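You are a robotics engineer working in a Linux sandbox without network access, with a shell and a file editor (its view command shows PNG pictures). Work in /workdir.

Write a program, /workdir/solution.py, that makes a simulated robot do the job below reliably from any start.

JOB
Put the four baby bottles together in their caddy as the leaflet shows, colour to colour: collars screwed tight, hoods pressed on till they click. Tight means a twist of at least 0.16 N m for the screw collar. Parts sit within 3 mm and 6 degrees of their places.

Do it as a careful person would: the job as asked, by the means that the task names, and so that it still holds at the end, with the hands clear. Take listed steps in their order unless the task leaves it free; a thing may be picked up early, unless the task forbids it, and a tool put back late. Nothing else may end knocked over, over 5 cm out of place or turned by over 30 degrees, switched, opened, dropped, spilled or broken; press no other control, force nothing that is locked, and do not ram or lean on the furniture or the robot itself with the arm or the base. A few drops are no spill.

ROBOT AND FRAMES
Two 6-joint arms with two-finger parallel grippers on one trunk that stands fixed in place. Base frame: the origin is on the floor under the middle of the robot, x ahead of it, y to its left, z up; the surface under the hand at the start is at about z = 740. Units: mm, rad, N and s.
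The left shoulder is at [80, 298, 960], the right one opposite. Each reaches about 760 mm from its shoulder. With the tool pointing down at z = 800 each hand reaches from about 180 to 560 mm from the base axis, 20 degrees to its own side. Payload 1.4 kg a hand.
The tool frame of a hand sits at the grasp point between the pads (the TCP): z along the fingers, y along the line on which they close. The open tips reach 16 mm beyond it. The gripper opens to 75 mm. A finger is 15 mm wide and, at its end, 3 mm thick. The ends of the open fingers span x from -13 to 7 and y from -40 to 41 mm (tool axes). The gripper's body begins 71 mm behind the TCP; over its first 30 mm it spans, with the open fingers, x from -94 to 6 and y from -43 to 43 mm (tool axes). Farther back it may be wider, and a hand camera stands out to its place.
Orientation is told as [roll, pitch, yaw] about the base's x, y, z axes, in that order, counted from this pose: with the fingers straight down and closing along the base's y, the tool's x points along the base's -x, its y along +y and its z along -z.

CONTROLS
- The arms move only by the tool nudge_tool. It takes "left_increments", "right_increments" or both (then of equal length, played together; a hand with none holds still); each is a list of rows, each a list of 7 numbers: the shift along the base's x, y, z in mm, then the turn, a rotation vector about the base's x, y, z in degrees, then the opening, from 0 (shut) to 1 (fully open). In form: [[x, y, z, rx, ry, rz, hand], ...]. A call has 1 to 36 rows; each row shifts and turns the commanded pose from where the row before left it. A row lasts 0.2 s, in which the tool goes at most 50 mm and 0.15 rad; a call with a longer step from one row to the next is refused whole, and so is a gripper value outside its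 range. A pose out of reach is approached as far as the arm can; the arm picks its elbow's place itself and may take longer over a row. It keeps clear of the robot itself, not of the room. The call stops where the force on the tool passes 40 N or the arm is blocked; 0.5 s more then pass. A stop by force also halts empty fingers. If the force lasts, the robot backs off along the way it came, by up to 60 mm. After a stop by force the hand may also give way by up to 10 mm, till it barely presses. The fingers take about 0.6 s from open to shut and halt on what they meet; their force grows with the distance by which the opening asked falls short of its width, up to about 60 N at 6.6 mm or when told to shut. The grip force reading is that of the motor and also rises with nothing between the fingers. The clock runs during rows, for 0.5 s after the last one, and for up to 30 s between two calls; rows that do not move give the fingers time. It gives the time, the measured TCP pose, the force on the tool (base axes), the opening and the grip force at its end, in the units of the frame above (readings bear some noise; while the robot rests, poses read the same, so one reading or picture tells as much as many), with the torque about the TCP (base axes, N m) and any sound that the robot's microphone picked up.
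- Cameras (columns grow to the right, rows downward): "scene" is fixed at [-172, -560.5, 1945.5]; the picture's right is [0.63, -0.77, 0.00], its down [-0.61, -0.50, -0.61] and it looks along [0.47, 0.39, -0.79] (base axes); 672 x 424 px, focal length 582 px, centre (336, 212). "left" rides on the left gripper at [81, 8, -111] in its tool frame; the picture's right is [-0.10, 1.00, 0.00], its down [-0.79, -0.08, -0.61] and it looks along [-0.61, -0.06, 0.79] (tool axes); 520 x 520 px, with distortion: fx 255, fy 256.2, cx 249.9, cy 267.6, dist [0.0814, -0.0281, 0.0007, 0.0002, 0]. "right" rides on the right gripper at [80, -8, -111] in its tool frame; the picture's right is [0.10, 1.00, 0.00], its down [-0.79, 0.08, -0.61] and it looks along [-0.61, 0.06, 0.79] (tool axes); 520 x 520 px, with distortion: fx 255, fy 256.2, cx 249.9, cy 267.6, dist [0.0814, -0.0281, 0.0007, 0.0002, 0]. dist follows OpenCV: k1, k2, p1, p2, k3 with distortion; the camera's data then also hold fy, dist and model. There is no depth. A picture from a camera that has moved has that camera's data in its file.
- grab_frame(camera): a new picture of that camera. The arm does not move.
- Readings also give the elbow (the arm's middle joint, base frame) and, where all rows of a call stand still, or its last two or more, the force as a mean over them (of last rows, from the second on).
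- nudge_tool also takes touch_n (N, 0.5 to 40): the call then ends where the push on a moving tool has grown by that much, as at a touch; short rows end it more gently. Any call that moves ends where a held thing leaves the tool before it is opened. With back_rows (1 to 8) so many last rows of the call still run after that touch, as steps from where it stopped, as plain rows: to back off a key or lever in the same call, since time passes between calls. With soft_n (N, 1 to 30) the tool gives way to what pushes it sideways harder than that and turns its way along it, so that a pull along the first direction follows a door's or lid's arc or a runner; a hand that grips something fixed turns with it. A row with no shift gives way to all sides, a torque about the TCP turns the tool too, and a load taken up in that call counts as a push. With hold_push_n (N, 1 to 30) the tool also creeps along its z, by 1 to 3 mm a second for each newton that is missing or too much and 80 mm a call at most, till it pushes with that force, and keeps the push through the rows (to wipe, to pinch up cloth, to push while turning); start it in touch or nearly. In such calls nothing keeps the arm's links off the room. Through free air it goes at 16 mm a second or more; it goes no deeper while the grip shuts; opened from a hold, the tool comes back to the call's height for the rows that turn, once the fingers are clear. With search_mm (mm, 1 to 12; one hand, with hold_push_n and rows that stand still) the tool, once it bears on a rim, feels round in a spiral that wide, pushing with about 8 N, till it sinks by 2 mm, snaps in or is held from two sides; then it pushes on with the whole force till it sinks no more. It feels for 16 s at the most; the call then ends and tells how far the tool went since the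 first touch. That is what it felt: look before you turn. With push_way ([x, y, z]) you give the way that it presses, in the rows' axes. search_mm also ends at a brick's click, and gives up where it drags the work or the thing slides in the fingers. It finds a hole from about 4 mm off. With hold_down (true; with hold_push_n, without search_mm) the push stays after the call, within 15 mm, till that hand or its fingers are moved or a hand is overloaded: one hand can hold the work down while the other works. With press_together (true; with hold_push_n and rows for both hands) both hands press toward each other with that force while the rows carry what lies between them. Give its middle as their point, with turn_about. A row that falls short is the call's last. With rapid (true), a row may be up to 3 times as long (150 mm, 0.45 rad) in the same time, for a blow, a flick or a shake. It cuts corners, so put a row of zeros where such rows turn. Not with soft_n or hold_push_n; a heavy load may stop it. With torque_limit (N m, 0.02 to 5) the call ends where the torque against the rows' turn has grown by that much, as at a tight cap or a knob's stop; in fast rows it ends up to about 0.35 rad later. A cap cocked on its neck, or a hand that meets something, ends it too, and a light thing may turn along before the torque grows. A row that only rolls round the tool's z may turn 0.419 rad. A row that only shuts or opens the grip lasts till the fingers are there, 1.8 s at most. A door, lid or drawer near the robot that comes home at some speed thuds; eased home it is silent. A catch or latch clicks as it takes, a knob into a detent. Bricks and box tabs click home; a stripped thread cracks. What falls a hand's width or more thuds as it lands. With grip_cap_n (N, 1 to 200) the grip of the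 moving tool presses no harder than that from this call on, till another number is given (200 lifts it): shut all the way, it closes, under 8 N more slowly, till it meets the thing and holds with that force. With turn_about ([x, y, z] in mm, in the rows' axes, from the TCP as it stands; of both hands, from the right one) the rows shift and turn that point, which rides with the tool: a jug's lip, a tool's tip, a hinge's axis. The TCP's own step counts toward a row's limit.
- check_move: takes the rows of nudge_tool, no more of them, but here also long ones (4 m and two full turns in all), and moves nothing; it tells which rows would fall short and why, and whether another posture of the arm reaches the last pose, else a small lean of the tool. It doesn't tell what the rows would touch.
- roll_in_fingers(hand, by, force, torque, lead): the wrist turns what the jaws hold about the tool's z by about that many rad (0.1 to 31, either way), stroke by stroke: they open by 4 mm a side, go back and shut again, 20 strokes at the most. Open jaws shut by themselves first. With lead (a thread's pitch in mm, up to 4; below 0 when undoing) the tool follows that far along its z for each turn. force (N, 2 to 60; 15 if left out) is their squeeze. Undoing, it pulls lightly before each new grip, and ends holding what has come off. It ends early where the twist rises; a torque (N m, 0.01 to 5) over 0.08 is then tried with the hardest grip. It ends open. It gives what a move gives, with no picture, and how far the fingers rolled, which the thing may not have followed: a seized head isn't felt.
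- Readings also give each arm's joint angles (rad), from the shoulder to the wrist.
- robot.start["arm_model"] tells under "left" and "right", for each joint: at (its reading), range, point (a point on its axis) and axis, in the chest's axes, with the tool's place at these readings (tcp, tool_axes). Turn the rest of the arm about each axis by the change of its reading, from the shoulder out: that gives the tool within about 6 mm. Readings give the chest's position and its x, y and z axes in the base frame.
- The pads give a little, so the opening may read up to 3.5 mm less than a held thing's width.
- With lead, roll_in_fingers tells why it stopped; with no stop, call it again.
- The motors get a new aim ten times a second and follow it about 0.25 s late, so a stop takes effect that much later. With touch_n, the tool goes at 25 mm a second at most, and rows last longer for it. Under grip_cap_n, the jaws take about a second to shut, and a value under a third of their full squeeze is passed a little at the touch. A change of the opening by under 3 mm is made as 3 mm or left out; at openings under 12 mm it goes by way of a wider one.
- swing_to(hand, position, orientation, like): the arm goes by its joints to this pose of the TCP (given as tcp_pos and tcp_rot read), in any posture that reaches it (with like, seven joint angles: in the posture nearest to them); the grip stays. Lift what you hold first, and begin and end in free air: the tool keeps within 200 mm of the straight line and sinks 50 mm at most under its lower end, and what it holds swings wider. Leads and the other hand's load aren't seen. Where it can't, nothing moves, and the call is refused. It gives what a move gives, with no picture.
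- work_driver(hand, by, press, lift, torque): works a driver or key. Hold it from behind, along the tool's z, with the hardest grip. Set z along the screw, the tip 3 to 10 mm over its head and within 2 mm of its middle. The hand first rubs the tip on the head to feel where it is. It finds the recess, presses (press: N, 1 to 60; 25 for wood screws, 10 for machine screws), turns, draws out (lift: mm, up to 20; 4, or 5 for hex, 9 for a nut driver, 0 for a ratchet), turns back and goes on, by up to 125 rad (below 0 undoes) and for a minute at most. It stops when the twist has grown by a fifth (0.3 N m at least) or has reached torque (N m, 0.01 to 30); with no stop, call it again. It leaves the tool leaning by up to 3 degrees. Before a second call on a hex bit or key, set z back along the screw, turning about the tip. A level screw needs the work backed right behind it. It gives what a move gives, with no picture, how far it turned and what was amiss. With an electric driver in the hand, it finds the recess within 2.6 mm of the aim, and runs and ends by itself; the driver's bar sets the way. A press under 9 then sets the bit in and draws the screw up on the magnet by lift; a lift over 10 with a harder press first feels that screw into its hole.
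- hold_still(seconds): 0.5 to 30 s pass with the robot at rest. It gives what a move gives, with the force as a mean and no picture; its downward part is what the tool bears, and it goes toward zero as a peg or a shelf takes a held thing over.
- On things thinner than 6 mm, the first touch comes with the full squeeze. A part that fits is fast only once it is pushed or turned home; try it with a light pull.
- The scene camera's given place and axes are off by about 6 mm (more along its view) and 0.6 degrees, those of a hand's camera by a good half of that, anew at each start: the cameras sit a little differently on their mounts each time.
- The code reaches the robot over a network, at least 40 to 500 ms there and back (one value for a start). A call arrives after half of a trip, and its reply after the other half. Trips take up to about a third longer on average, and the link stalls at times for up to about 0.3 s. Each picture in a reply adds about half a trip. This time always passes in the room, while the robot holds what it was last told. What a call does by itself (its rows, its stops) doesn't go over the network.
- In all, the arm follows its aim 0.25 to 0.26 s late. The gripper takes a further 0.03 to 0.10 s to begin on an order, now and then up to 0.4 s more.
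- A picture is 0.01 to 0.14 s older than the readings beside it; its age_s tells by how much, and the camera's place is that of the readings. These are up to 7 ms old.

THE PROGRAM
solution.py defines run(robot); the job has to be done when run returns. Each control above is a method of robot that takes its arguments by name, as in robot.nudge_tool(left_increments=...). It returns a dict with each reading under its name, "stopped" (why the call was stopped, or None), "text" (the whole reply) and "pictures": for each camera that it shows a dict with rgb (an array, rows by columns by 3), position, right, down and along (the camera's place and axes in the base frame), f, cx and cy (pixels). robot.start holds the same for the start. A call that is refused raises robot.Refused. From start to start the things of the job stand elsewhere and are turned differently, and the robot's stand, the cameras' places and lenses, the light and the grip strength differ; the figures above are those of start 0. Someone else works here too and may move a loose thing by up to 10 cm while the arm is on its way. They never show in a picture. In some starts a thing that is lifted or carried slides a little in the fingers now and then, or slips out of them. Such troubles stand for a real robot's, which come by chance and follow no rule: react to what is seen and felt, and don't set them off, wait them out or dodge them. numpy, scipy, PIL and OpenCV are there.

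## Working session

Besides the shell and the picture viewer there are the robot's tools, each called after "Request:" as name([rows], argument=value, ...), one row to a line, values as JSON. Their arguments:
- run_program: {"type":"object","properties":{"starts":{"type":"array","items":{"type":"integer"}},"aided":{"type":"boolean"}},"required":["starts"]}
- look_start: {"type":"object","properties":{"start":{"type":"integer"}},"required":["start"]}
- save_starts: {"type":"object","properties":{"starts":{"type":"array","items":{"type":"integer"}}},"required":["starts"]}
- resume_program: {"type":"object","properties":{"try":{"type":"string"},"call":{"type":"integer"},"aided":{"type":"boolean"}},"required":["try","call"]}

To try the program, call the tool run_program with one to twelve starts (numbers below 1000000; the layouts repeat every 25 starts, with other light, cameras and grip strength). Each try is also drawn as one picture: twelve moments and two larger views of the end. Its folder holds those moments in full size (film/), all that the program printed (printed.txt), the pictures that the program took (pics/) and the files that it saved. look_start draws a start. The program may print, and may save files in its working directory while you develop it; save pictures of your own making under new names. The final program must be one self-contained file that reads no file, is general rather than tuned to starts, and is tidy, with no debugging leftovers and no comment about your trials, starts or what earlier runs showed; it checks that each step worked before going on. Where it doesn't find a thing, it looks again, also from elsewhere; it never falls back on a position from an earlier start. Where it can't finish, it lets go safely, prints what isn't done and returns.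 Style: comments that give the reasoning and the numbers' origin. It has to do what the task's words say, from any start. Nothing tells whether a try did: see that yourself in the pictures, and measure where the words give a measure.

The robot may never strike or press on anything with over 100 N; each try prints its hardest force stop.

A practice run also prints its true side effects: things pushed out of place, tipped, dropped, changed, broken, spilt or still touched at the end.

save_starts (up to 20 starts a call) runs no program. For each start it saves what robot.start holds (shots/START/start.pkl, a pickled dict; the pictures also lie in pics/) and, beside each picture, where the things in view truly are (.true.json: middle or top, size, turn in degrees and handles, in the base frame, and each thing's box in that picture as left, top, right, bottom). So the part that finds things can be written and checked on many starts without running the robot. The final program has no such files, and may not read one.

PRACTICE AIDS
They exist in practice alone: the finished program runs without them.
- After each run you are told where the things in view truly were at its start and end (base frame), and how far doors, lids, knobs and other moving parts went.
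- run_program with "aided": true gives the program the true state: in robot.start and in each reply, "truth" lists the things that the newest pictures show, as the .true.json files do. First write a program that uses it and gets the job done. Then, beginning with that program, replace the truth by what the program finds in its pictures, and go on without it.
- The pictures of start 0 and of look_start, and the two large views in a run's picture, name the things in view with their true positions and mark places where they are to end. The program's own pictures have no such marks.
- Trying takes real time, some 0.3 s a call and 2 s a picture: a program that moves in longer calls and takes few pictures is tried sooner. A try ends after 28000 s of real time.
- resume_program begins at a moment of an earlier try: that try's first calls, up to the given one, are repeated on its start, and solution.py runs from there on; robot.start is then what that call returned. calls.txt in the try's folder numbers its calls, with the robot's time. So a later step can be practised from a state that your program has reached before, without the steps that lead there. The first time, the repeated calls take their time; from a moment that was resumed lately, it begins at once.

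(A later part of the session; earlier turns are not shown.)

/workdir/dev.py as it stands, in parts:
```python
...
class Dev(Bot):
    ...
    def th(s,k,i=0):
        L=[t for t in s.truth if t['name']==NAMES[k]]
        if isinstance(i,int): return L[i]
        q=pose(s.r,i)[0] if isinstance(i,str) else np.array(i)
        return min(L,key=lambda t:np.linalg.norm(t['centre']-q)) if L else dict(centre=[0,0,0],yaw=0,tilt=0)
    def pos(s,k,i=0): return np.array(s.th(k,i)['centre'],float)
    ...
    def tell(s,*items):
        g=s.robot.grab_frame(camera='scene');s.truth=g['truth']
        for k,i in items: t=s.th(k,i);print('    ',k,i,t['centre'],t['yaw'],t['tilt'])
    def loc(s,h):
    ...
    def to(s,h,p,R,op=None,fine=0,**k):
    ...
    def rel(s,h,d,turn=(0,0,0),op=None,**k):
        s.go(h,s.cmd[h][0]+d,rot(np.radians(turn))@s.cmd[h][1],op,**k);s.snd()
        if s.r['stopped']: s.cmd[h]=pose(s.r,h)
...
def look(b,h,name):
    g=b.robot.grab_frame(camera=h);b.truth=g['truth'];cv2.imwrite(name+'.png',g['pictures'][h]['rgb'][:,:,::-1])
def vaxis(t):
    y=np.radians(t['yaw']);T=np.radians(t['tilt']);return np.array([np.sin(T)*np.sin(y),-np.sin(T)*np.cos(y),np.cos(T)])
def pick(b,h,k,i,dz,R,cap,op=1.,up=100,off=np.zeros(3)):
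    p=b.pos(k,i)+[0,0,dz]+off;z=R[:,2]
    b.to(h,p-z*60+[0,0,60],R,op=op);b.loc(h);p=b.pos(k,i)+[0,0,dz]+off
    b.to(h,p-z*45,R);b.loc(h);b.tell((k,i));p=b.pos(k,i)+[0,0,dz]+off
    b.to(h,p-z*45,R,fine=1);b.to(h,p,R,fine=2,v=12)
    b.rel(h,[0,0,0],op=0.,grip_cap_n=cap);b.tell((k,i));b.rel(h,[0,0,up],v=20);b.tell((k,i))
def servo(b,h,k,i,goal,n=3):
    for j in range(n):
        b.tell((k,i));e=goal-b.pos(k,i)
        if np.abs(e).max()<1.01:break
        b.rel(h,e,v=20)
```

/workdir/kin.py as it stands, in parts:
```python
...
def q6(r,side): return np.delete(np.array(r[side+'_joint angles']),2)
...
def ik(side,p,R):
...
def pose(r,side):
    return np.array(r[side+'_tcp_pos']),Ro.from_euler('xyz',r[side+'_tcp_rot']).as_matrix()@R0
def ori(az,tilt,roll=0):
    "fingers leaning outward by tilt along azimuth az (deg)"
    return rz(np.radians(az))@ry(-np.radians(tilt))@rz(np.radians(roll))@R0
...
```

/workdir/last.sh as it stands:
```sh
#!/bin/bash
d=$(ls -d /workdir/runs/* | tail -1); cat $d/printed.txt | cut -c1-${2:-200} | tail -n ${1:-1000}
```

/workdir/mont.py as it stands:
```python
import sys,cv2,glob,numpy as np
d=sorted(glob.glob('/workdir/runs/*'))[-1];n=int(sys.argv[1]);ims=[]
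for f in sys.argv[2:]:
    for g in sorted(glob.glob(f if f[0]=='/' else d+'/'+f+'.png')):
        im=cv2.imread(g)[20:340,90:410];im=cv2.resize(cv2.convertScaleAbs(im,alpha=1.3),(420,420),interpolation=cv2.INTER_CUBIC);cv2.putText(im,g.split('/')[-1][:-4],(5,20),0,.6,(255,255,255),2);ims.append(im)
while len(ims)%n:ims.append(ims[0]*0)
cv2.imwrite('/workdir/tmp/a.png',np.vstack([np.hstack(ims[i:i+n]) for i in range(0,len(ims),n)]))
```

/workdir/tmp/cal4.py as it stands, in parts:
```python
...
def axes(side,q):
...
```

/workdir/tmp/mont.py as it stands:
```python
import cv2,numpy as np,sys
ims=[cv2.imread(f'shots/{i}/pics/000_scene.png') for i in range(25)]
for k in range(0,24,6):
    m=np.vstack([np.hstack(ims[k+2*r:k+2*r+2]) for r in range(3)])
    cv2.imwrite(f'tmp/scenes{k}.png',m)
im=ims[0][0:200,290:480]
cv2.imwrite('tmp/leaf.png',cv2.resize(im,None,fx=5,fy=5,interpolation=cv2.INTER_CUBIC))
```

```bash
cd /workdir
cat > solution.py <<'E'
import sys;sys.path.insert(0,'/workdir')
from dev import *
def run(robot):
    b=Dev(robot);h='right';b.quiet=True;V=('vent',[341,-315,753])
    b.go('left',[330,400,1000],ori(20,0))
    b.tell(V);t=b.th(*V);a=vaxis(t);fl=b.pos(*V)+34.3*a
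    az=np.degrees(np.arctan2(a[1],a[0]));R=ori(az,-18)
    b.to(h,fl+[0,0,140],ori(az,-8),op=.47);b.loc(h)
    p=fl+[0,0,-3]-R@[7.5,0,16]
    b.to(h,p-R[:,2]*40+5*a,R);b.loc(h);b.tell(V);b.to(h,p-R[:,2]*25+5*a,R,fine=2);b.loc(h);look(b,h,'v0');b.to(h,p+5*a,R,fine=2,v=8);b.loc(h);b.to(h,p-1*a,R,fine=1,v=4);look(b,h,'v1')
    b.quiet=False;V=('vent',h)
    b.rel(h,[0,0,0],op=0.,grip_cap_n=15);b.tell(V);look(b,h,'v2');b.rel(h,[0,0,40],v=20);b.tell(V);look(b,h,'v3')
    if b.r[h+'_grip_width']<15:return
    b.quiet=True
    b.to(h,p+[0,0,190],ori(0,10));c=b.pos('bottle',0);R=ori(15,60)
    b.to(h,c+[-10,0,170],R);b.tell(V);look(b,h,'v4')
    for j in range(2):
        b.tell(V);a=vaxis(b.th(*V));w=np.cross(a,[0,0,1]);e=c+[0,0,105]-b.pos(*V)
        if np.linalg.norm(e)>60:return
        b.rel(h,e,np.degrees(w))
    look(b,h,'v5');servo(b,h,*V,c+[0,0,30]);look(b,h,'v6');b.quiet=False
    for j in range(4): b.rel(h,[0,0,-4],v=4);b.tell(V)
    look(b,h,'v7');b.rel(h,[0,0,0],op=.6);b.tell(V);b.rel(h,[-20,0,50]);b.tell(V,('bottle',0));look(b,h,'v8')
E
```

```text
(no output)
```

Request:
resume_program(try="008_start12", call=28, aided=true)

```text
start 12: the program ran to its end; ended at 86 s after 55 calls; force stops 0; side effects: none; picture: runs/012_start12/film.png
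truly, at the start (base frame, mm): bottle caddy middle [482.0, -90.0, 756.0], turned -90.0 degrees; baby bottle middle [360.0, -39.0, 790.0], turned -79.0 degrees; vent tube middle [544.0, -555.0, 753.0], turned -76.0 degrees; teat middle [272.0, -315.0, 760.0], turned -85.0 degrees; baby bottle middle [355.0, 74.0, 790.0], turned -128.0 degrees; vent tube middle [456.0, -559.0, 753.0], turned -66.0 degrees; teat middle [541.0, -379.0, 760.0], turned 64.0 degrees; baby bottle middle [674.0, 293.0, 790.0], turned 121.0 degrees; vent tube middle [341.0, -315.0, 753.0], turned 74.0 degrees; teat middle [398.0, -237.0, 760.0], turned 39.0 degrees; baby bottle middle [402.0, 231.0, 790.0], turned 36.0 degrees; vent tube middle [267.0, -540.0, 753.0], turned -174.0 degrees; teat middle [593.0, -269.0, 760.0], turned 96.0 degrees; screw collar middle [253.0, -389.0, 749.0], turned -17.0 degrees; bottle hood middle [292.0, 360.0, 764.0], turned -180.0 degrees; screw collar middle [261.0, -33.0, 749.0], turned 122.0 degrees
truly, at the end (base frame, mm): bottle caddy middle [482.0, -90.0, 756.0], turned -90.0 degrees; baby bottle middle [483.0, -131.0, 798.0], turned -94.0 degrees; vent tube middle [544.0, -555.0, 753.0], turned -76.0 degrees; teat middle [272.0, -315.0, 760.0], turned -85.0 degrees; baby bottle middle [355.0, 74.0, 790.0], turned -128.0 degrees; vent tube middle [456.0, -559.0, 753.0], turned -66.0 degrees; teat middle [541.0, -379.0, 760.0], turned 64.0 degrees; baby bottle middle [674.0, 293.0, 790.0], turned 121.0 degrees; vent tube middle [483.0, -131.0, 816.0], turned 104.0 degrees; teat middle [398.0, -237.0, 760.0], turned 39.0 degrees; baby bottle middle [402.0, 231.0, 790.0], turned 36.0 degrees; teat middle [593.0, -269.0, 760.0], turned 96.0 degrees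; screw collar middle [253.0, -389.0, 749.0], turned -17.0 degrees; bottle hood middle [292.0, 360.0, 764.0], turned -180.0 degrees; screw collar middle [261.0, -33.0, 749.0], turned 122.0 degrees; bottle hood middle [453.0, 353.0, 764.0], turned -81.0 degrees
     vent [341, -315, 753] [341.0, -315.0, 753.0] 74.0 78
   loc 565 0.23 [-1.6 -2.3  1. ] [ 0.6 -0.5  0.1]
   loc 454 0.33 [-0.7 -1.5  1.5] [-0.2 -0.7  0. ]
     vent [341, -315, 753] [341.0, -315.0, 753.0] 74.0 78
   loc 461 0.35 [-0.5 -2.6  1. ] [ 0.1 -0.7 -0.1]
   loc 503 0.33 [-0.4 -3.6 -0.3] [ 0.6 -0.6 -0.2]
 r cmd [ 385. -323.  772.] err [-0.8 -0.7 -1.8] [ 0.2 -0.1  0.1] F [1.6, 0.1, 1.2] [0.02, -0.01, 0.01] w 23.4 12.9 
     vent right [341.0, -313.0, 753.0] 76.0 78
 r cmd [ 385. -323.  812.] err [-0.1 -1.4 -3.3] [ 0.2 -0.2  0.1] F [-1.6, -0.3, -1.8] [0.0, -0.08, -0.01] w 23.4 12.6 
     vent right [341.0, -313.0, 791.0] 76.0 78
     vent right [478.0, -129.0, 922.0] 105.0 3
     vent right [478.0, -129.0, 922.0] 105.0 3
     vent right [485.0, -127.0, 900.0] 106.0 4
     vent right [486.0, -131.0, 900.0] 105.0 7
     vent right [486.0, -132.0, 832.0] 105.0 7
     vent right [483.0, -133.0, 827.0] 105.0 7
 r cmd [ 470. -130.  873.] err [-0.  -0.6  1.9] [ 0.2 -0.5  0.2] F [0.8, -0.6, 1.5] [-0.01, 0.03, 0.05] w 23.4 12.4 
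     vent right [483.0, -131.0, 826.0] 105.0 7
 r cmd [ 470. -130.  869.] err [ 0.7 -0.8  4.2] [ 0.4 -1.   0.2] F [-0.9, -0.3, 2.4] [-0.01, 0.06, 0.02] w 23.4 12.5 
     vent right [483.0, -130.0, 824.0] 105.0 8
 r cmd [ 470. -130.  865.] err [2.2 0.5 8.8] [ 0.8 -1.8  0.2] F [-1.2, 0.5, 1.7] [0.0, -0.06, 0.05] w 23.4 12.6 
     vent right [486.0, -129.0, 825.0] 105.0 8
 r cmd [ 470. -130.  861.] err [ 2.4 -0.2  7. ] [ 0.6 -1.4  0.2] F [-1.0, 0.3, 1.2] [0.04, -0.01, 0.02] w 23.4 12.6 
     vent right [485.0, -129.0, 819.0] 105.0 8
 r cmd [ 470. -130.  861.] err [ 1.7 -1.1  4.1] [ 0.4 -0.9  0.1] F [1.2, 1.2, -2.0] [0.04, -0.04, -0.02] w 45.5 0.0 
     vent right [483.0, -131.0, 816.0] 104.0 0
 r cmd [ 450. -130.  911.] err [-0.6 -1.   0. ] [-0.1 -0.4  0.3] F [2.3, 0.8, -2.1] [0.05, -0.06, 0.0] w 45.5 0.1 
     vent right [483.0, -131.0, 816.0] 104.0 0
     bottle 0 [483.0, -131.0, 798.0] -94.0 0
```

```bash
cd /workdir && sed -i 's/\[20:340,90:410\]/[0:320,90:410]/' mont.py && python3 mont.py 3 'v[1-3]' 'v[6-8]'
```

```text
(no output)
```

View /workdir/tmp/a.png

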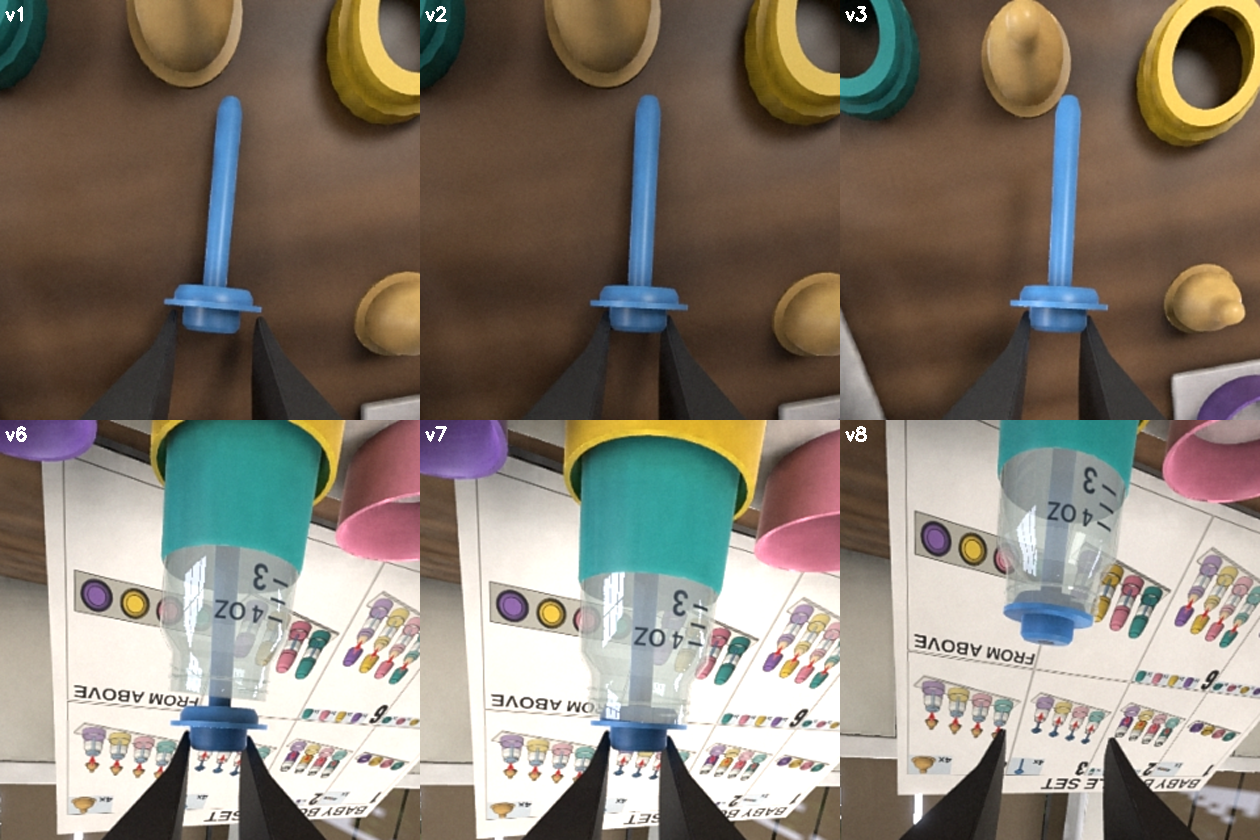

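```bash
cd /workdir
tail -2 runs/012_start12/calls.txt
python3 - <<'E'
s=open('/workdir/dev.py').read()
s=s.replace("    b.to(h,p-z*45,R,fine=1);b.to(h,p,R,fine=2,v=12)\n","    b.to(h,p-z*45,R,fine=1);b.to(h,p,R,fine=2,v=12);look(b,h,k+'0')\n").replace("b.tell((k,i));b.rel(h,[0,0,up],v=20);b.tell((k,i))","b.tell((k,i));print('width',b.r[h+'_grip_width'],b.r[h+'_gripper_force']);look(b,h,k+'1');b.rel(h,[0,0,up],v=20);b.tell((k,h))")
open('/workdir/dev.py','w').write(s)
E
cat > solution.py <<'E'
import sys;sys.path.insert(0,'/workdir')
from dev import *
def run(robot):
    b=Dev(robot);h='right';b.quiet=True;b.tell();c=b.pos('bottle',0)
    b.to(h,[420,-200,940],ori(15,10),op=.75);b.loc(h)
    pick(b,h,'teat',[398,-237,760],2.5,ori(15,10),8,op=.75,up=140);T=('teat',h)
    b.to(h,c+[0,0,110],ori(15,10));b.loc(h);servo(b,h,*T,c+[0,0,90]);look(b,h,'teat2');b.quiet=False
    for j in range(5): b.rel(h,[0,0,-4],v=4);b.tell(T)
    look(b,h,'teat3');b.rel(h,[0,0,0],op=.75);b.tell(T);b.rel(h,[0,0,60]);b.tell(T,('bottle',0));look(b,h,'teat4')
    b.quiet=True
    b.to(h,[260,-389,940],ori(0,0),op=1.);b.loc(h)
    pick(b,h,'collar',[253,-389,749],9,ori(0,0),30,up=180);T=('collar',h)
    b.to(h,c+[0,0,130],ori(15,0));b.loc(h);servo(b,h,*T,c+[0,0,112]);servo(b,h,*T,c+[0,0,72]);look(b,h,'collar2');b.quiet=False
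    for j in range(7): b.rel(h,[0,0,-4],v=4);b.tell(T)
    look(b,h,'collar3')
E
```

```text
82 85.3 s grab_frame
83 85.8 s grab_frame
```

Request:
resume_program(try="012_start12", call=83, aided=true)

```text
start 12: the program ran to its end; ended at 175 s after 88 calls; force stops 0; side effects: db collar teal is still touched; picture: runs/013_start12/film.png
truly, at the start (base frame, mm): bottle caddy middle [482.0, -90.0, 756.0], turned -90.0 degrees; baby bottle middle [360.0, -39.0, 790.0], turned -79.0 degrees; vent tube middle [544.0, -555.0, 753.0], turned -76.0 degrees; teat middle [272.0, -315.0, 760.0], turned -85.0 degrees; baby bottle middle [355.0, 74.0, 790.0], turned -128.0 degrees; vent tube middle [456.0, -559.0, 753.0], turned -66.0 degrees; teat middle [541.0, -379.0, 760.0], turned 64.0 degrees; baby bottle middle [674.0, 293.0, 790.0], turned 121.0 degrees; vent tube middle [341.0, -315.0, 753.0], turned 74.0 degrees; teat middle [398.0, -237.0, 760.0], turned 39.0 degrees; baby bottle middle [402.0, 231.0, 790.0], turned 36.0 degrees; vent tube middle [267.0, -540.0, 753.0], turned -174.0 degrees; teat middle [593.0, -269.0, 760.0], turned 96.0 degrees; screw collar middle [253.0, -389.0, 749.0], turned -17.0 degrees; bottle hood middle [292.0, 360.0, 764.0], turned -180.0 degrees; screw collar middle [261.0, -33.0, 749.0], turned 122.0 degrees
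truly, at the end (base frame, mm): bottle caddy middle [482.0, -90.0, 756.0], turned -90.0 degrees; baby bottle middle [483.0, -131.0, 798.0], turned -94.0 degrees; vent tube middle [544.0, -555.0, 753.0], turned -76.0 degrees; teat middle [272.0, -315.0, 760.0], turned -85.0 degrees; baby bottle middle [355.0, 74.0, 790.0], turned -128.0 degrees; vent tube middle [456.0, -559.0, 753.0], turned -66.0 degrees; teat middle [541.0, -379.0, 760.0], turned 64.0 degrees; baby bottle middle [674.0, 293.0, 790.0], turned 121.0 degrees; teat middle [483.0, -130.0, 868.0], turned 36.0 degrees; baby bottle middle [402.0, 231.0, 790.0], turned 36.0 degrees; vent tube middle [267.0, -540.0, 753.0], turned -174.0 degrees; teat middle [593.0, -269.0, 760.0], turned 96.0 degrees; screw collar middle [483.0, -131.0, 852.0], turned -3.0 degrees; bottle hood middle [292.0, 360.0, 764.0], turned -180.0 degrees; screw collar middle [261.0, -33.0, 749.0], turned 122.0 degrees; bottle hood middle [453.0, 353.0, 764.0], turned -81.0 degrees
right [484.0, -131.0, 868.0] 39.0 0
     bottle 0 [483.0, -131.0, 798.0] -93.0 0
   loc 433 0.23 [-1.4 -2.5  2.3] [ 0.7 -0.2  0.2]
   loc 416 0.25 [-0.7 -2.3  1.8] [ 0.7 -0.2  0.2]
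   loc 307 0.3 [-0.1 -2.4  1.4] [ 0.6 -0.3  0.2]
     collar [253, -389, 749] [253.0, -389.0, 749.0] -17.0 0
     collar [253, -389, 749] [253.0, -386.0, 749.0] -17.0 0
width 52.5 28.5
     collar right [247.0, -387.0, 927.0] -17.0 0
UNREACH [ 483.129 -128.576  926.617] None
   >> right hand out of reach, approached as far as the arm can: row 10 (row 10: joint 4 at its end (1 is at the shoulder); short by 27.0 mm and 0.017 rad)
   loc 467 0.27 [-1.9 -4.3 -0.2] [ 0.2  0.1 -0. ]
     collar right [462.0, -151.0, 923.0] -3.0 1
   >> right hand out of reach, approached as far as the arm can: row 1 (row 1: joint 4 at its end (1 is at the shoulder); short by 8.0 mm and 0.0 rad)
     collar right [467.0, -149.0, 919.0] -3.0 1
   >> right hand out of reach, approached as far as the arm can: row 1 (row 1: joint 4 at its end (1 is at the shoulder); short by 6.0 mm and 0.0 rad)
     collar right [470.0, -144.0, 915.0] -3.0 1
   >> right hand out of reach, approached as far as the arm can: row 1 (row 1: joint 4 at its end (1 is at the shoulder); short by 18.0 mm and 0.0 rad)
     collar right [471.0, -142.0, 914.0] -3.0 0
     collar right [484.0, -132.0, 869.0] -3.0 0
 r cmd [545. -67. 852.] err [-59.5 -62.5  21.2] [ 0.3 -1.1 -1.3] F [0.5, 0.4, 1.0] [0.0, 0.05, 0.01] w 52.5 28.5 
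     collar right [483.0, -131.0, 864.0] -3.0 0
 r cmd [545. -67. 848.] err [-58.8 -62.2  21.5] [ 0.3 -1.2 -1.3] F [0.5, 0.0, 0.9] [0.0, 0.03, -0.02] w 52.5 28.8 
     collar right [484.0, -131.0, 861.0] -3.0 0
 r cmd [545. -67. 844.] err [-59.2 -61.6  21.4] [ 0.3 -1.1 -1.3] F [1.6, -0.4, 1.1] [-0.02, -0.01, 0.01] w 52.5 28.1 
     collar right [483.0, -130.0, 857.0] -3.0 0
 r cmd [545. -67. 840.] err [-59.2 -61.1  21.6] [ 0.3 -1.2 -1.3] F [10.0, 3.5, 2.5] [0.06, 0.04, 0.03] w 52.5 29.2 
     collar right [483.0, -130.0, 852.0] -3.0 0
 r cmd [545. -67. 836.] err [-59.2 -61.4  25. ] [ 0.3 -1.1 -1.3] F [6.0, 1.3, 3.9] [0.05, 0.03, 0.02] w 52.5 28.7 
     collar right [483.0, -130.0, 852.0] -3.0 0
 r cmd [545. -67. 832.] err [-59.5 -61.3  28.7] [ 0.3 -1.2 -1.3] F [6.4, 2.2, 5.4] [0.09, 0.04, 0.02] w 52.5 28.5 
     collar right [483.0, -130.0, 852.0] -3.0 0
 r cmd [545. -67. 828.] err [-59.7 -61.1  32.3] [ 0.4 -1.3 -1.3] F [6.2, 2.2, 7.0] [0.04, 0.1, 0.05] w 52.5 28.7 
     collar right [483.0, -131.0, 852.0] -3.0 1
```

```bash
cd /workdir && tail -1 runs/013_start12/calls.txt; grep -A1 -B1 width runs/013_start12/printed.txt; python3 mont.py 3 'teat[124]' 'collar[123]'
```

```text
171 175.1 s grab_frame
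     teat [398, -237, 760] [397.0, -234.0, 760.0] 39.0 0
width 28.1 8.7
     teat right [396.0, -234.0, 897.0] 39.0 1
--
     collar [253, -389, 749] [253.0, -386.0, 749.0] -17.0 0
width 52.5 28.5
     collar right [247.0, -387.0, 927.0] -17.0 0
```

View /workdir/tmp/a.png

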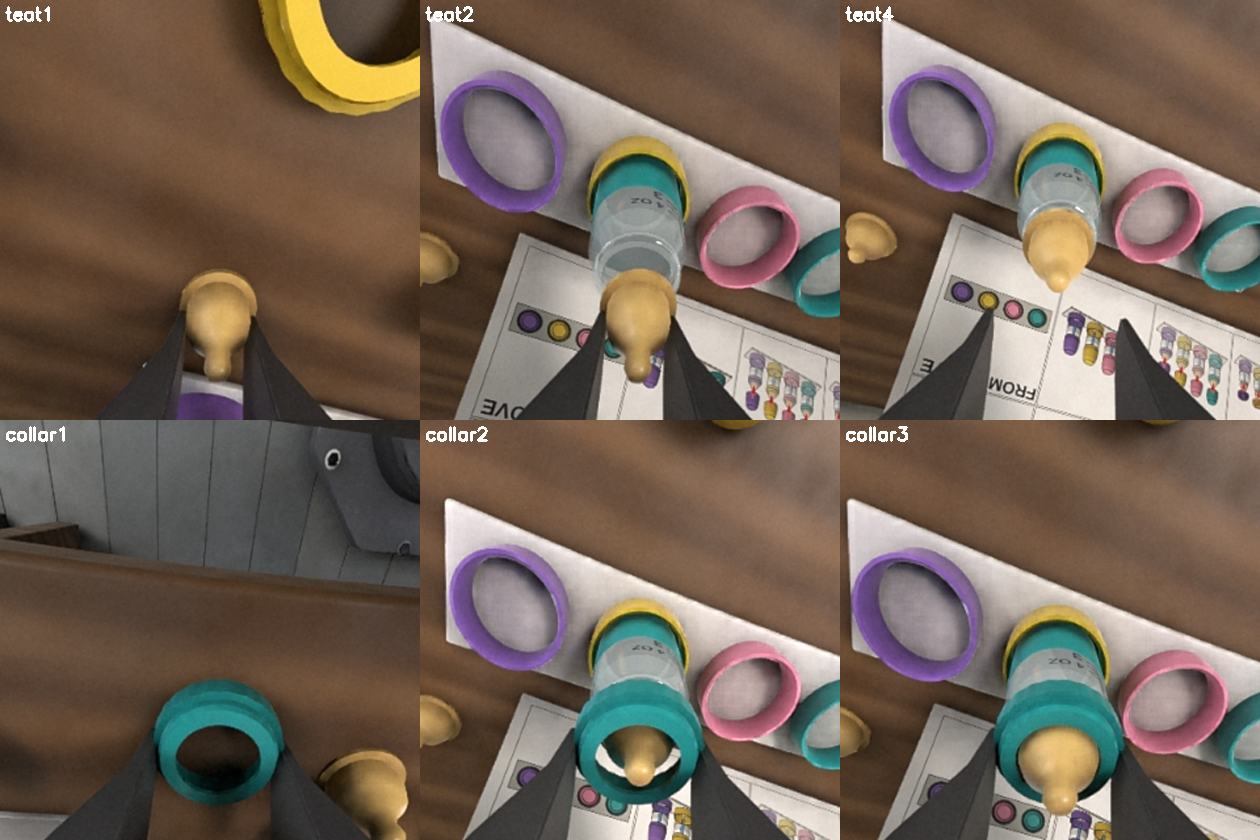

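```bash
cd /workdir
cat > solution.py <<'E'
import sys;sys.path.insert(0,'/workdir')
from dev import *
def run(robot):
    b=Dev(robot);h='right';b.quiet=True;b.tell();T=('collar',h)
    def st(tag):
        b.tell();c=b.th(*T);o=b.th('bottle',0);r=b.r;d=b.th('caddy',0)
        print(tag,'col',c['centre'],c['yaw'],c['tilt'],'bot',o['yaw'],o['tilt'],'cad',d['centre'][:2],'z',r[h+'_tcp_pos'][2],'F',r[h+'_force'],'M',r[h+'_moment'][2],'w',r[h+'_grip_width'])
    for k in range(3):
        for i in range(4 if k==0 else 7):
            b.rel(h,[0,0,0],[0,0,-24]);st(f'{k}.{i}')
        b.rel(h,[0,0,0],op=.85);b.rel(h,[0,0,0],[0,0,168]);st('back');b.rel(h,[0,0,0],op=0.);b.rel(h,[0,0,-3]);st('shut')
    look(b,h,'s0')
E
```

```text
(no output)
```

Request:
resume_program(try="013_start12", call=171, aided=true)

```text
start 12: the program ran to its end; ended at 251 s after 56 calls; force stops 0; side effects: db bottle teal is still touched; db collar teal is still touched; picture: runs/014_start12/film.png
truly, at the start (base frame, mm): bottle caddy middle [482.0, -90.0, 756.0], turned -90.0 degrees; baby bottle middle [360.0, -39.0, 790.0], turned -79.0 degrees; vent tube middle [544.0, -555.0, 753.0], turned -76.0 degrees; teat middle [272.0, -315.0, 760.0], turned -85.0 degrees; baby bottle middle [355.0, 74.0, 790.0], turned -128.0 degrees; vent tube middle [456.0, -559.0, 753.0], turned -66.0 degrees; teat middle [541.0, -379.0, 760.0], turned 64.0 degrees; baby bottle middle [674.0, 293.0, 790.0], turned 121.0 degrees; vent tube middle [341.0, -315.0, 753.0], turned 74.0 degrees; teat middle [398.0, -237.0, 760.0], turned 39.0 degrees; baby bottle middle [402.0, 231.0, 790.0], turned 36.0 degrees; vent tube middle [267.0, -540.0, 753.0], turned -174.0 degrees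; teat middle [593.0, -269.0, 760.0], turned 96.0 degrees; screw collar middle [253.0, -389.0, 749.0], turned -17.0 degrees; bottle hood middle [292.0, 360.0, 764.0], turned -180.0 degrees; screw collar middle [261.0, -33.0, 749.0], turned 122.0 degrees
truly, at the end (base frame, mm): bottle caddy middle [482.0, -90.0, 756.0], turned -90.0 degrees; baby bottle middle [484.0, -131.0, 798.0], turned -69.0 degrees; vent tube middle [544.0, -555.0, 753.0], turned -76.0 degrees; teat middle [272.0, -315.0, 760.0], turned -85.0 degrees; baby bottle middle [355.0, 74.0, 790.0], turned -128.0 degrees; vent tube middle [456.0, -559.0, 753.0], turned -66.0 degrees; teat middle [541.0, -379.0, 760.0], turned 64.0 degrees; baby bottle middle [674.0, 293.0, 790.0], turned 121.0 degrees; teat middle [486.0, -131.0, 868.0], turned 60.0 degrees; baby bottle middle [402.0, 231.0, 790.0], turned 36.0 degrees; vent tube middle [267.0, -540.0, 753.0], turned -174.0 degrees; teat middle [593.0, -269.0, 760.0], turned 96.0 degrees; screw collar middle [485.0, -131.0, 852.0], turned -63.0 degrees; bottle hood middle [292.0, 360.0, 764.0], turned -180.0 degrees; screw collar middle [261.0, -33.0, 749.0], turned 122.0 degrees; bottle hood middle [453.0, 353.0, 764.0], turned -81.0 degrees
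0, -90.0] z 859.2 F [2.4, 0.2, 5.9] M 0.06 w 52.5
0.2 col [481.0, -129.0, 852.0] -74.0 1 bot -104.0 1 cad [482.0, -90.0] z 859.1 F [7.1, 1.8, 5.5] M 0.04 w 52.5
0.3 col [482.0, -129.0, 852.0] -98.0 1 bot -104.0 1 cad [482.0, -90.0] z 858.8 F [0.6, -0.8, 5.8] M 0.09 w 52.5
back col [483.0, -132.0, 851.0] -93.0 0 bot -99.0 0 cad [482.0, -90.0] z 844.4 F [6.9, 4.5, -0.2] M -0.06 w 63.4
shut col [485.0, -132.0, 852.0] -94.0 1 bot -100.0 1 cad [482.0, -90.0] z 844.2 F [1.4, 0.2, 0.4] M 0.01 w 53.5
1.0 col [482.0, -130.0, 852.0] -117.0 1 bot -123.0 1 cad [482.0, -90.0] z 843.9 F [-6.0, -3.4, 0.1] M 0.09 w 53.5
1.1 col [482.0, -129.0, 852.0] -141.0 1 bot -147.0 1 cad [482.0, -90.0] z 844.6 F [6.5, 2.5, -0.1] M 0.07 w 53.5
1.2 col [483.0, -129.0, 852.0] -165.0 0 bot -171.0 0 cad [482.0, -90.0] z 843.6 F [-8.2, -3.5, 0.1] M 0.05 w 53.5
1.3 col [482.0, -129.0, 851.0] 171.0 0 bot 165.0 0 cad [482.0, -90.0] z 843.5 F [-7.1, -2.1, -0.2] M 0.03 w 53.5
1.4 col [482.0, -129.0, 852.0] 147.0 1 bot 141.0 1 cad [482.0, -90.0] z 844.2 F [9.5, 2.8, 1.5] M 0.08 w 53.5
1.5 col [482.0, -128.0, 852.0] 123.0 1 bot 118.0 1 cad [482.0, -90.0] z 843.6 F [3.9, -0.8, 2.0] M 0.08 w 53.5
1.6 col [482.0, -128.0, 852.0] 99.0 1 bot 93.0 1 cad [482.0, -90.0] z 843.4 F [6.6, 1.0, 1.3] M 0.01 w 53.5
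back col [482.0, -129.0, 851.0] 99.0 0 bot 93.0 0 cad [482.0, -90.0] z 840.8 F [-3.5, -1.2, -0.9] M -0.07 w 63.7
shut col [484.0, -130.0, 852.0] 101.0 1 bot 96.0 1 cad [482.0, -90.0] z 840.6 F [4.7, 1.9, 1.9] M 0.04 w 52.1
2.0 col [483.0, -129.0, 852.0] 78.0 1 bot 72.0 1 cad [482.0, -90.0] z 840.6 F [-5.8, -3.4, -0.2] M 0.03 w 52.1
2.1 col [483.0, -129.0, 852.0] 54.0 1 bot 48.0 1 cad [482.0, -90.0] z 841.2 F [2.1, 0.0, 0.3] M 0.03 w 52.1
2.2 col [482.0, -129.0, 852.0] 30.0 1 bot 24.0 1 cad [482.0, -90.0] z 840.4 F [-8.7, -3.1, -0.3] M 0.08 w 52.1
2.3 col [482.0, -129.0, 851.0] 6.0 0 bot 1.0 0 cad [482.0, -90.0] z 840.3 F [2.1, 0.7, 1.1] M 0.06 w 52.1
2.4 col [483.0, -129.0, 852.0] -18.0 1 bot -24.0 1 cad [482.0, -90.0] z 840.2 F [-3.0, -0.7, 0.1] M 0.12 w 52.1
2.5 col [482.0, -129.0, 852.0] -42.0 1 bot -48.0 1 cad [482.0, -90.0] z 839.8 F [-4.9, -2.6, 0.2] M 0.13 w 52.1
2.6 col [483.0, -129.0, 852.0] -66.0 1 bot -72.0 1 cad [482.0, -90.0] z 839.6 F [-4.4, -1.9, 1.7] M 0.1 w 52.1
back col [483.0, -131.0, 851.0] -64.0 0 bot -69.0 0 cad [482.0, -90.0] z 837.7 F [-3.5, -1.7, -0.8] M -0.12 w 63.4
shut col [485.0, -131.0, 852.0] -63.0 1 bot -69.0 1 cad [482.0, -90.0] z 837.6 F [1.4, 1.1, 0.7] M 0.0 w 53.1
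```

```bash
cd /workdir && ./last.sh 100 200 | head -14
```

```text
0.0 col [480.0, -129.0, 852.0] -26.0 1 bot -103.0 0 cad [482.0, -90.0] z 859.4 F [-8.9, -3.4, 1.9] M 0.09 w 52.5
0.1 col [481.0, -129.0, 852.0] -50.0 1 bot -103.0 1 cad [482.0, -90.0] z 859.2 F [2.4, 0.2, 5.9] M 0.06 w 52.5
0.2 col [481.0, -129.0, 852.0] -74.0 1 bot -104.0 1 cad [482.0, -90.0] z 859.1 F [7.1, 1.8, 5.5] M 0.04 w 52.5
0.3 col [482.0, -129.0, 852.0] -98.0 1 bot -104.0 1 cad [482.0, -90.0] z 858.8 F [0.6, -0.8, 5.8] M 0.09 w 52.5
back col [483.0, -132.0, 851.0] -93.0 0 bot -99.0 0 cad [482.0, -90.0] z 844.4 F [6.9, 4.5, -0.2] M -0.06 w 63.4
shut col [485.0, -132.0, 852.0] -94.0 1 bot -100.0 1 cad [482.0, -90.0] z 844.2 F [1.4, 0.2, 0.4] M 0.01 w 53.5
1.0 col [482.0, -130.0, 852.0] -117.0 1 bot -123.0 1 cad [482.0, -90.0] z 843.9 F [-6.0, -3.4, 0.1] M 0.09 w 53.5
1.1 col [482.0, -129.0, 852.0] -141.0 1 bot -147.0 1 cad [482.0, -90.0] z 844.6 F [6.5, 2.5, -0.1] M 0.07 w 53.5
1.2 col [483.0, -129.0, 852.0] -165.0 0 bot -171.0 0 cad [482.0, -90.0] z 843.6 F [-8.2, -3.5, 0.1] M 0.05 w 53.5
1.3 col [482.0, -129.0, 851.0] 171.0 0 bot 165.0 0 cad [482.0, -90.0] z 843.5 F [-7.1, -2.1, -0.2] M 0.03 w 53.5
1.4 col [482.0, -129.0, 852.0] 147.0 1 bot 141.0 1 cad [482.0, -90.0] z 844.2 F [9.5, 2.8, 1.5] M 0.08 w 53.5
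1.5 col [482.0, -128.0, 852.0] 123.0 1 bot 118.0 1 cad [482.0, -90.0] z 843.6 F [3.9, -0.8, 2.0] M 0.08 w 53.5
1.6 col [482.0, -128.0, 852.0] 99.0 1 bot 93.0 1 cad [482.0, -90.0] z 843.4 F [6.6, 1.0, 1.3] M 0.01 w 53.5
back col [482.0, -129.0, 851.0] 99.0 0 bot 93.0 0 cad [482.0, -90.0] z 840.8 F [-3.5, -1.2, -0.9] M -0.07 w 63.7
```

```bash
cd /workdir && cat > solution.py <<'E'
import sys;sys.path.insert(0,'/workdir')
from dev import *
def run(robot):
    b=Dev(robot);h='right';b.quiet=True;b.tell();T=('collar',h);last=[None,0]
    def st(tag):
        b.tell();c=b.th(*T);o=b.th('bottle',0);r=b.r;d=b.th('caddy',0);rel=c['yaw']-o['yaw']
        if last[0] is not None:last[1]+=(rel-last[0]+180)%360-180
        last[0]=rel
        print(tag,c['centre'],c['tilt'],'rel',last[1],'bot',o['yaw'],o['tilt'],'z',r[h+'_tcp_pos'][2],'Fz',r[h+'_force'][2],'M',r[h+'_moment'][2])
    for k in range(7):
        for i in range(2 if k==0 else 4):
            b.rel(h,[0,0,0],[0,0,-44]);st(f'{k}.{i}')
        b.rel(h,[0,0,14]);b.rel(h,[0,0,0],op=.85);b.rel(h,[0,0,0],[0,0,176]);b.rel(h,[0,0,0],op=0.);b.rel(h,[0,0,-15]);st('shut')
    look(b,h,'s0')
E
```

```text
(no output)
```

Request:
resume_program(try="013_start12", call=171, aided=true)

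```text
start 12: the program ran to its end; ended at 334 s after 96 calls; force stops 0; side effects: db collar teal is still touched; picture: runs/015_start12/film.png
truly, at the start (base frame, mm): bottle caddy middle [482.0, -90.0, 756.0], turned -90.0 degrees; baby bottle middle [360.0, -39.0, 790.0], turned -79.0 degrees; vent tube middle [544.0, -555.0, 753.0], turned -76.0 degrees; teat middle [272.0, -315.0, 760.0], turned -85.0 degrees; baby bottle middle [355.0, 74.0, 790.0], turned -128.0 degrees; vent tube middle [456.0, -559.0, 753.0], turned -66.0 degrees; teat middle [541.0, -379.0, 760.0], turned 64.0 degrees; baby bottle middle [674.0, 293.0, 790.0], turned 121.0 degrees; vent tube middle [341.0, -315.0, 753.0], turned 74.0 degrees; teat middle [398.0, -237.0, 760.0], turned 39.0 degrees; baby bottle middle [402.0, 231.0, 790.0], turned 36.0 degrees; vent tube middle [267.0, -540.0, 753.0], turned -174.0 degrees; teat middle [593.0, -269.0, 760.0], turned 96.0 degrees; screw collar middle [253.0, -389.0, 749.0], turned -17.0 degrees; bottle hood middle [292.0, 360.0, 764.0], turned -180.0 degrees; screw collar middle [261.0, -33.0, 749.0], turned 122.0 degrees
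truly, at the end (base frame, mm): bottle caddy middle [482.0, -90.0, 756.0], turned -90.0 degrees; baby bottle middle [484.0, -130.0, 798.0], turned 10.0 degrees; vent tube middle [544.0, -555.0, 753.0], turned -76.0 degrees; teat middle [272.0, -315.0, 760.0], turned -85.0 degrees; baby bottle middle [355.0, 74.0, 790.0], turned -128.0 degrees; vent tube middle [456.0, -559.0, 753.0], turned -66.0 degrees; teat middle [541.0, -379.0, 760.0], turned 64.0 degrees; baby bottle middle [674.0, 293.0, 790.0], turned 121.0 degrees; teat middle [484.0, -130.0, 868.0], turned 145.0 degrees; baby bottle middle [402.0, 231.0, 790.0], turned 36.0 degrees; vent tube middle [267.0, -540.0, 753.0], turned -174.0 degrees; screw collar middle [484.0, -129.0, 847.0], turned -54.0 degrees; bottle hood middle [292.0, 360.0, 764.0], turned -180.0 degrees; screw collar middle [261.0, -33.0, 749.0], turned 122.0 degrees; bottle hood middle [453.0, 353.0, 764.0], turned -81.0 degrees; screw collar middle [291.0, -237.0, 749.0], turned 111.0 degrees
0.0 [481.0, -129.0, 852.0] 1 rel 0 bot -103.0 1 z 860.0 Fz 4.9 M 0.1
0.1 [482.0, -129.0, 852.0] 1 rel -43.0 bot -104.0 1 z 859.0 Fz 6.3 M 0.08
shut [486.0, -130.0, 852.0] 1 rel -44.0 bot -102.0 1 z 856.9 Fz 6.5 M 0.0
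1.0 [483.0, -129.0, 851.0] 0 rel -74.0 bot -115.0 0 z 856.4 Fz 2.8 M 0.11
1.1 [483.0, -130.0, 851.0] 0 rel -108.0 bot -125.0 0 z 856.2 Fz 2.3 M 0.03
1.2 [483.0, -131.0, 850.0] 1 rel -151.0 bot -126.0 1 z 855.1 Fz 1.2 M 0.06
1.3 [483.0, -130.0, 850.0] 1 rel -189.0 bot -132.0 0 z 854.6 Fz 3.2 M 0.07
shut [485.0, -130.0, 850.0] 1 rel -188.0 bot -133.0 1 z 856.2 Fz 6.9 M 0.05
2.0 [483.0, -129.0, 850.0] 0 rel -223.0 bot -141.0 0 z 855.9 Fz 3.8 M 0.09
2.1 [483.0, -131.0, 849.0] 0 rel -261.0 bot -148.0 0 z 854.9 Fz 0.8 M 0.07
2.2 [483.0, -131.0, 849.0] 0 rel -297.0 bot -156.0 0 z 854.3 Fz 3.0 M 0.1
2.3 [482.0, -130.0, 848.0] 1 rel -340.0 bot -157.0 1 z 854.0 Fz 3.9 M 0.08
shut [484.0, -130.0, 848.0] 1 rel -340.0 bot -157.0 1 z 854.6 Fz 6.4 M 0.04
3.0 [482.0, -129.0, 848.0] 0 rel -368.0 bot -172.0 0 z 854.3 Fz 1.3 M 0.05
3.1 [482.0, -129.0, 848.0] 0 rel -379.0 bot 155.0 0 z 853.9 Fz 1.3 M 0.08
3.2 [481.0, -129.0, 847.0] 0 rel -408.0 bot 140.0 0 z 853.4 Fz 3.9 M 0.09
3.3 [482.0, -129.0, 847.0] 0 rel -451.0 bot 139.0 0 z 852.4 Fz 4.4 M 0.09
shut [485.0, -130.0, 847.0] 1 rel -451.0 bot 142.0 1 z 852.6 Fz 6.2 M 0.0
4.0 [483.0, -129.0, 847.0] 0 rel -466.0 bot 114.0 0 z 852.6 Fz 1.6 M 0.03
4.1 [483.0, -131.0, 847.0] 0 rel -479.0 bot 82.0 0 z 852.2 Fz 2.9 M 0.08
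4.2 [483.0, -132.0, 847.0] 1 rel -480.0 bot 39.0 0 z 852.0 Fz 4.6 M 0.12
4.3 [481.0, -130.0, 847.0] 1 rel -479.0 bot -6.0 0 z 851.8 Fz 4.6 M 0.08
shut [484.0, -129.0, 847.0] 1 rel -479.0 bot -5.0 1 z 852.5 Fz 7.7 M 0.03
5.0 [483.0, -129.0, 847.0] 1 rel -479.0 bot -48.0 1 z 852.5 Fz 2.4 M 0.05
5.1 [482.0, -129.0, 847.0] 0 rel -480.0 bot -91.0 0 z 852.8 Fz 3.9 M 0.11
5.2 [483.0, -131.0, 847.0] 0 rel -481.0 bot -134.0 0 z 852.5 Fz 3.7 M 0.13
5.3 [482.0, -129.0, 847.0] 0 rel -481.0 bot -178.0 0 z 851.7 Fz 5.9 M 0.07
shut [484.0, -129.0, 847.0] 1 rel -480.0 bot -177.0 1 z 852.2 Fz 7.1 M 0.06
6.0 [481.0, -129.0, 847.0] 0 rel -481.0 bot 140.0 0 z 852.2 Fz 2.1 M 0.06
6.1 [481.0, -129.0, 847.0] 0 rel -480.0 bot 96.0 0 z 852.7 Fz 3.9 M 0.05
6.2 [482.0, -129.0, 847.0] 0 rel -481.0 bot 52.0 0 z 852.4 Fz 4.8 M 0.09
6.3 [482.0, -129.0, 847.0] 0 rel -481.0 bot 9.0 0 z 851.9 Fz 4.8 M 0.1
shut [484.0, -129.0, 847.0] 1 rel -481.0 bot 10.0 1 z 851.8 Fz 4.6 M 0.02
```

```bash
cd /workdir
tail -1 runs/015_start12/calls.txt
cat > tmp/stiff.py <<'E'
import sys;sys.path.insert(0,'/workdir');sys.path.insert(0,'/workdir/tmp')
from cal4 import *
out=pickle.load(open('runs/011_start0/out.pkl','rb'));L=pickle.load(open('runs/011_start0/log.pkl','rb'));h='right'
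k=1
for tilt,O in zip((0,-15,15,30,45,53),out):
    k+=1;D=[]
    for o in O:
        r=L[k]['r'];k+=1;q=q6(r,h);A,P=axes(h,q);p,R=pose(r,h);F=np.array(r[h+'_force']);M=np.array(r[h+'_moment'])
        tau=np.array([A[i]@(M+np.cross((p-P[i])/1000,F)) for i in range(6)]);qc=ik(h,o[2],ori(10,tilt));D.append((ik(h,p,R)-qc,tau,F))
    if tilt>=45:continue
    for d in D[:7]:print(tilt,(d[0]*1000).round(1),d[1].round(2),d[2])
E
python3 tmp/stiff.py
```

```text
267 333.6 s grab_frame
0 [ -2.8 -14.7   7.7  -9.   -0.7 -20.3] [ 0.04 -0.31  0.02  0.2  -0.01 -0.02] [-0.5  0.   1.6]
0 [ -1.5 -12.5   8.6 -12.   -0.7 -19. ] [-0.04 -0.2  -0.48 -0.28  0.03 -0.02] [ 1.2  0.  -0.1]
0 [  0.7 -13.5  11.5 -14.9  -0.7 -18.8] [-0.09 -0.14 -0.01  0.08  0.06 -0.07] [-0.1 -0.5  0.7]
0 [  0.9 -23.9   9.2  -2.2  -0.7 -18.5] [ 0.   -1.09 -0.29  0.35  0.02 -0.03] [-0.7 -0.2  4.6]
0 [ -0.7 -34.8   6.4  11.3  -0.8 -20.2] [ 0.06 -1.78 -0.43  0.66 -0.06  0.03] [-1.2  0.1  7.8]
0 [ -1.9 -45.4   3.6  25.8  -0.7 -19.4] [-0.04 -3.01 -1.74  0.24 -0.01  0.06] [ 1.   0.2 10.7]
0 [ -0.7 -55.5   0.   41.5  -0.6 -20.2] [ 0.26 -3.04 -0.74  1.06 -0.14  0.04] [-2.2  0.6 13.1]
-15 [  1.5 -17.7   9.5  -9.6  -1.1 -17.6] [-0.05 -0.04  0.06  0.11 -0.02  0.02] [-0.1 -0.1  0.4]
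-15 [  3.7 -15.    9.2  -7.9  -1.  -17.3] [-0.03  0.16  1.    0.78 -0.01  0.01] [-2.9 -0.5  1.5]
-15 [  3.3 -16.6  11.3 -10.5  -1.  -17.7] [-0.18 -0.21  0.27  0.43  0.13 -0.03] [-0.8 -0.8  1.7]
-15 [  3.1 -24.3   8.9   1.7  -0.8 -17.9] [ 0.01 -0.65 -0.44  0.03  0.04 -0.  ] [0.7 0.1 1.9]
-15 [  2.9 -34.4   9.1  11.6  -0.8 -18.1] [ 0.17 -1.45 -0.22  0.69 -0.1  -0.  ] [-1.   0.4  5.8]
-15 [  2.8 -43.    6.7  22.6  -0.7 -18.2] [ 0.06 -1.92 -0.38  0.88 -0.02  0.01] [-0.8  0.1  7.6]
-15 [  2.4 -48.8   1.   36.1  -1.1 -16.7] [-0.01 -2.25 -0.35  1.08 -0.01  0.01] [-1.3 -0.2  9. ]
15 [  1.  -16.6  13.1 -12.5  -7.5 -13.8] [ 0.01 -0.28 -0.2   0.01  0.   -0.01] [0.1 0.  1.2]
15 [ -1.6 -15.2  10.8  -9.4 -10.1 -16.2] [-0.12 -0.14 -0.12 -0.    0.03 -0.01] [ 0.2 -0.4  0.6]
15 [  1.1 -16.5  11.  -10.3  -7.5 -13.7] [-0.29 -1.01 -0.83 -0.23  0.14 -0.06] [ 0.7 -1.   3.3]
15 [  1.  -30.2   8.2   6.2  -7.5 -13.7] [-0.07 -0.99  0.12  0.45  0.05  0.01] [-2.3 -0.5  5.5]
15 [  0.4 -43.7   6.8  21.   -7.7 -14.3] [-0.19 -2.23 -0.3   0.64  0.08 -0.  ] [-3.3 -1.1 11.2]
15 [  0.1 -56.6   3.   39.8  -7.4 -13.7] [-0.11 -3.31 -0.49  0.92  0.04  0.07] [-4.8 -0.8 16.5]
15 [  1.5 -71.    1.2  56.   -7.3 -13.3] [ 0.17 -4.21 -0.43  1.31 -0.12  0.07] [-6.8 -0.3 21.5]
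30 [ -4.7  -9.5   5.9  -8.5  -7.8 -17.1] [ 0.18 -0.33  0.35  0.26 -0.11  0.07] [-2.   0.5  2.9]
30 [ -3.8 -10.6   7.3  -6.8  -7.2 -16.4] [-0.04 -0.32 -0.34 -0.13  0.03 -0.01] [ 0.4 -0.1  1.1]
30 [ -3.9 -15.7  10.1  -8.6  -6.5 -18.1] [-0.15 -0.99 -0.1   0.04  0.06 -0.01] [-1.9 -0.8  5.4]
30 [ -3.1 -34.1   8.2  11.7  -6.1 -17.4] [-0.34 -2.97 -0.32  0.06  0.17 -0.05] [-5.7 -2.  15.8]
30 [ -2.5 -52.1   8.9  26.   -5.9 -16.7] [-0.01 -4.05 -0.1   0.26 -0.05  0.02] [-9.  -1.3 22.5]
30 [ -3.4 -71.3   7.4  46.8  -6.4 -17.5] [-0.03 -5.12 -0.06  0.38 -0.05  0.02] [-11.5  -1.7  28.7]
30 [ -3.9 -84.   10.3  61.5  -6.4 -18.1] [ 0.09 -6.15  0.13  0.5  -0.13  0.03] [-14.2  -1.7  35. ]
```

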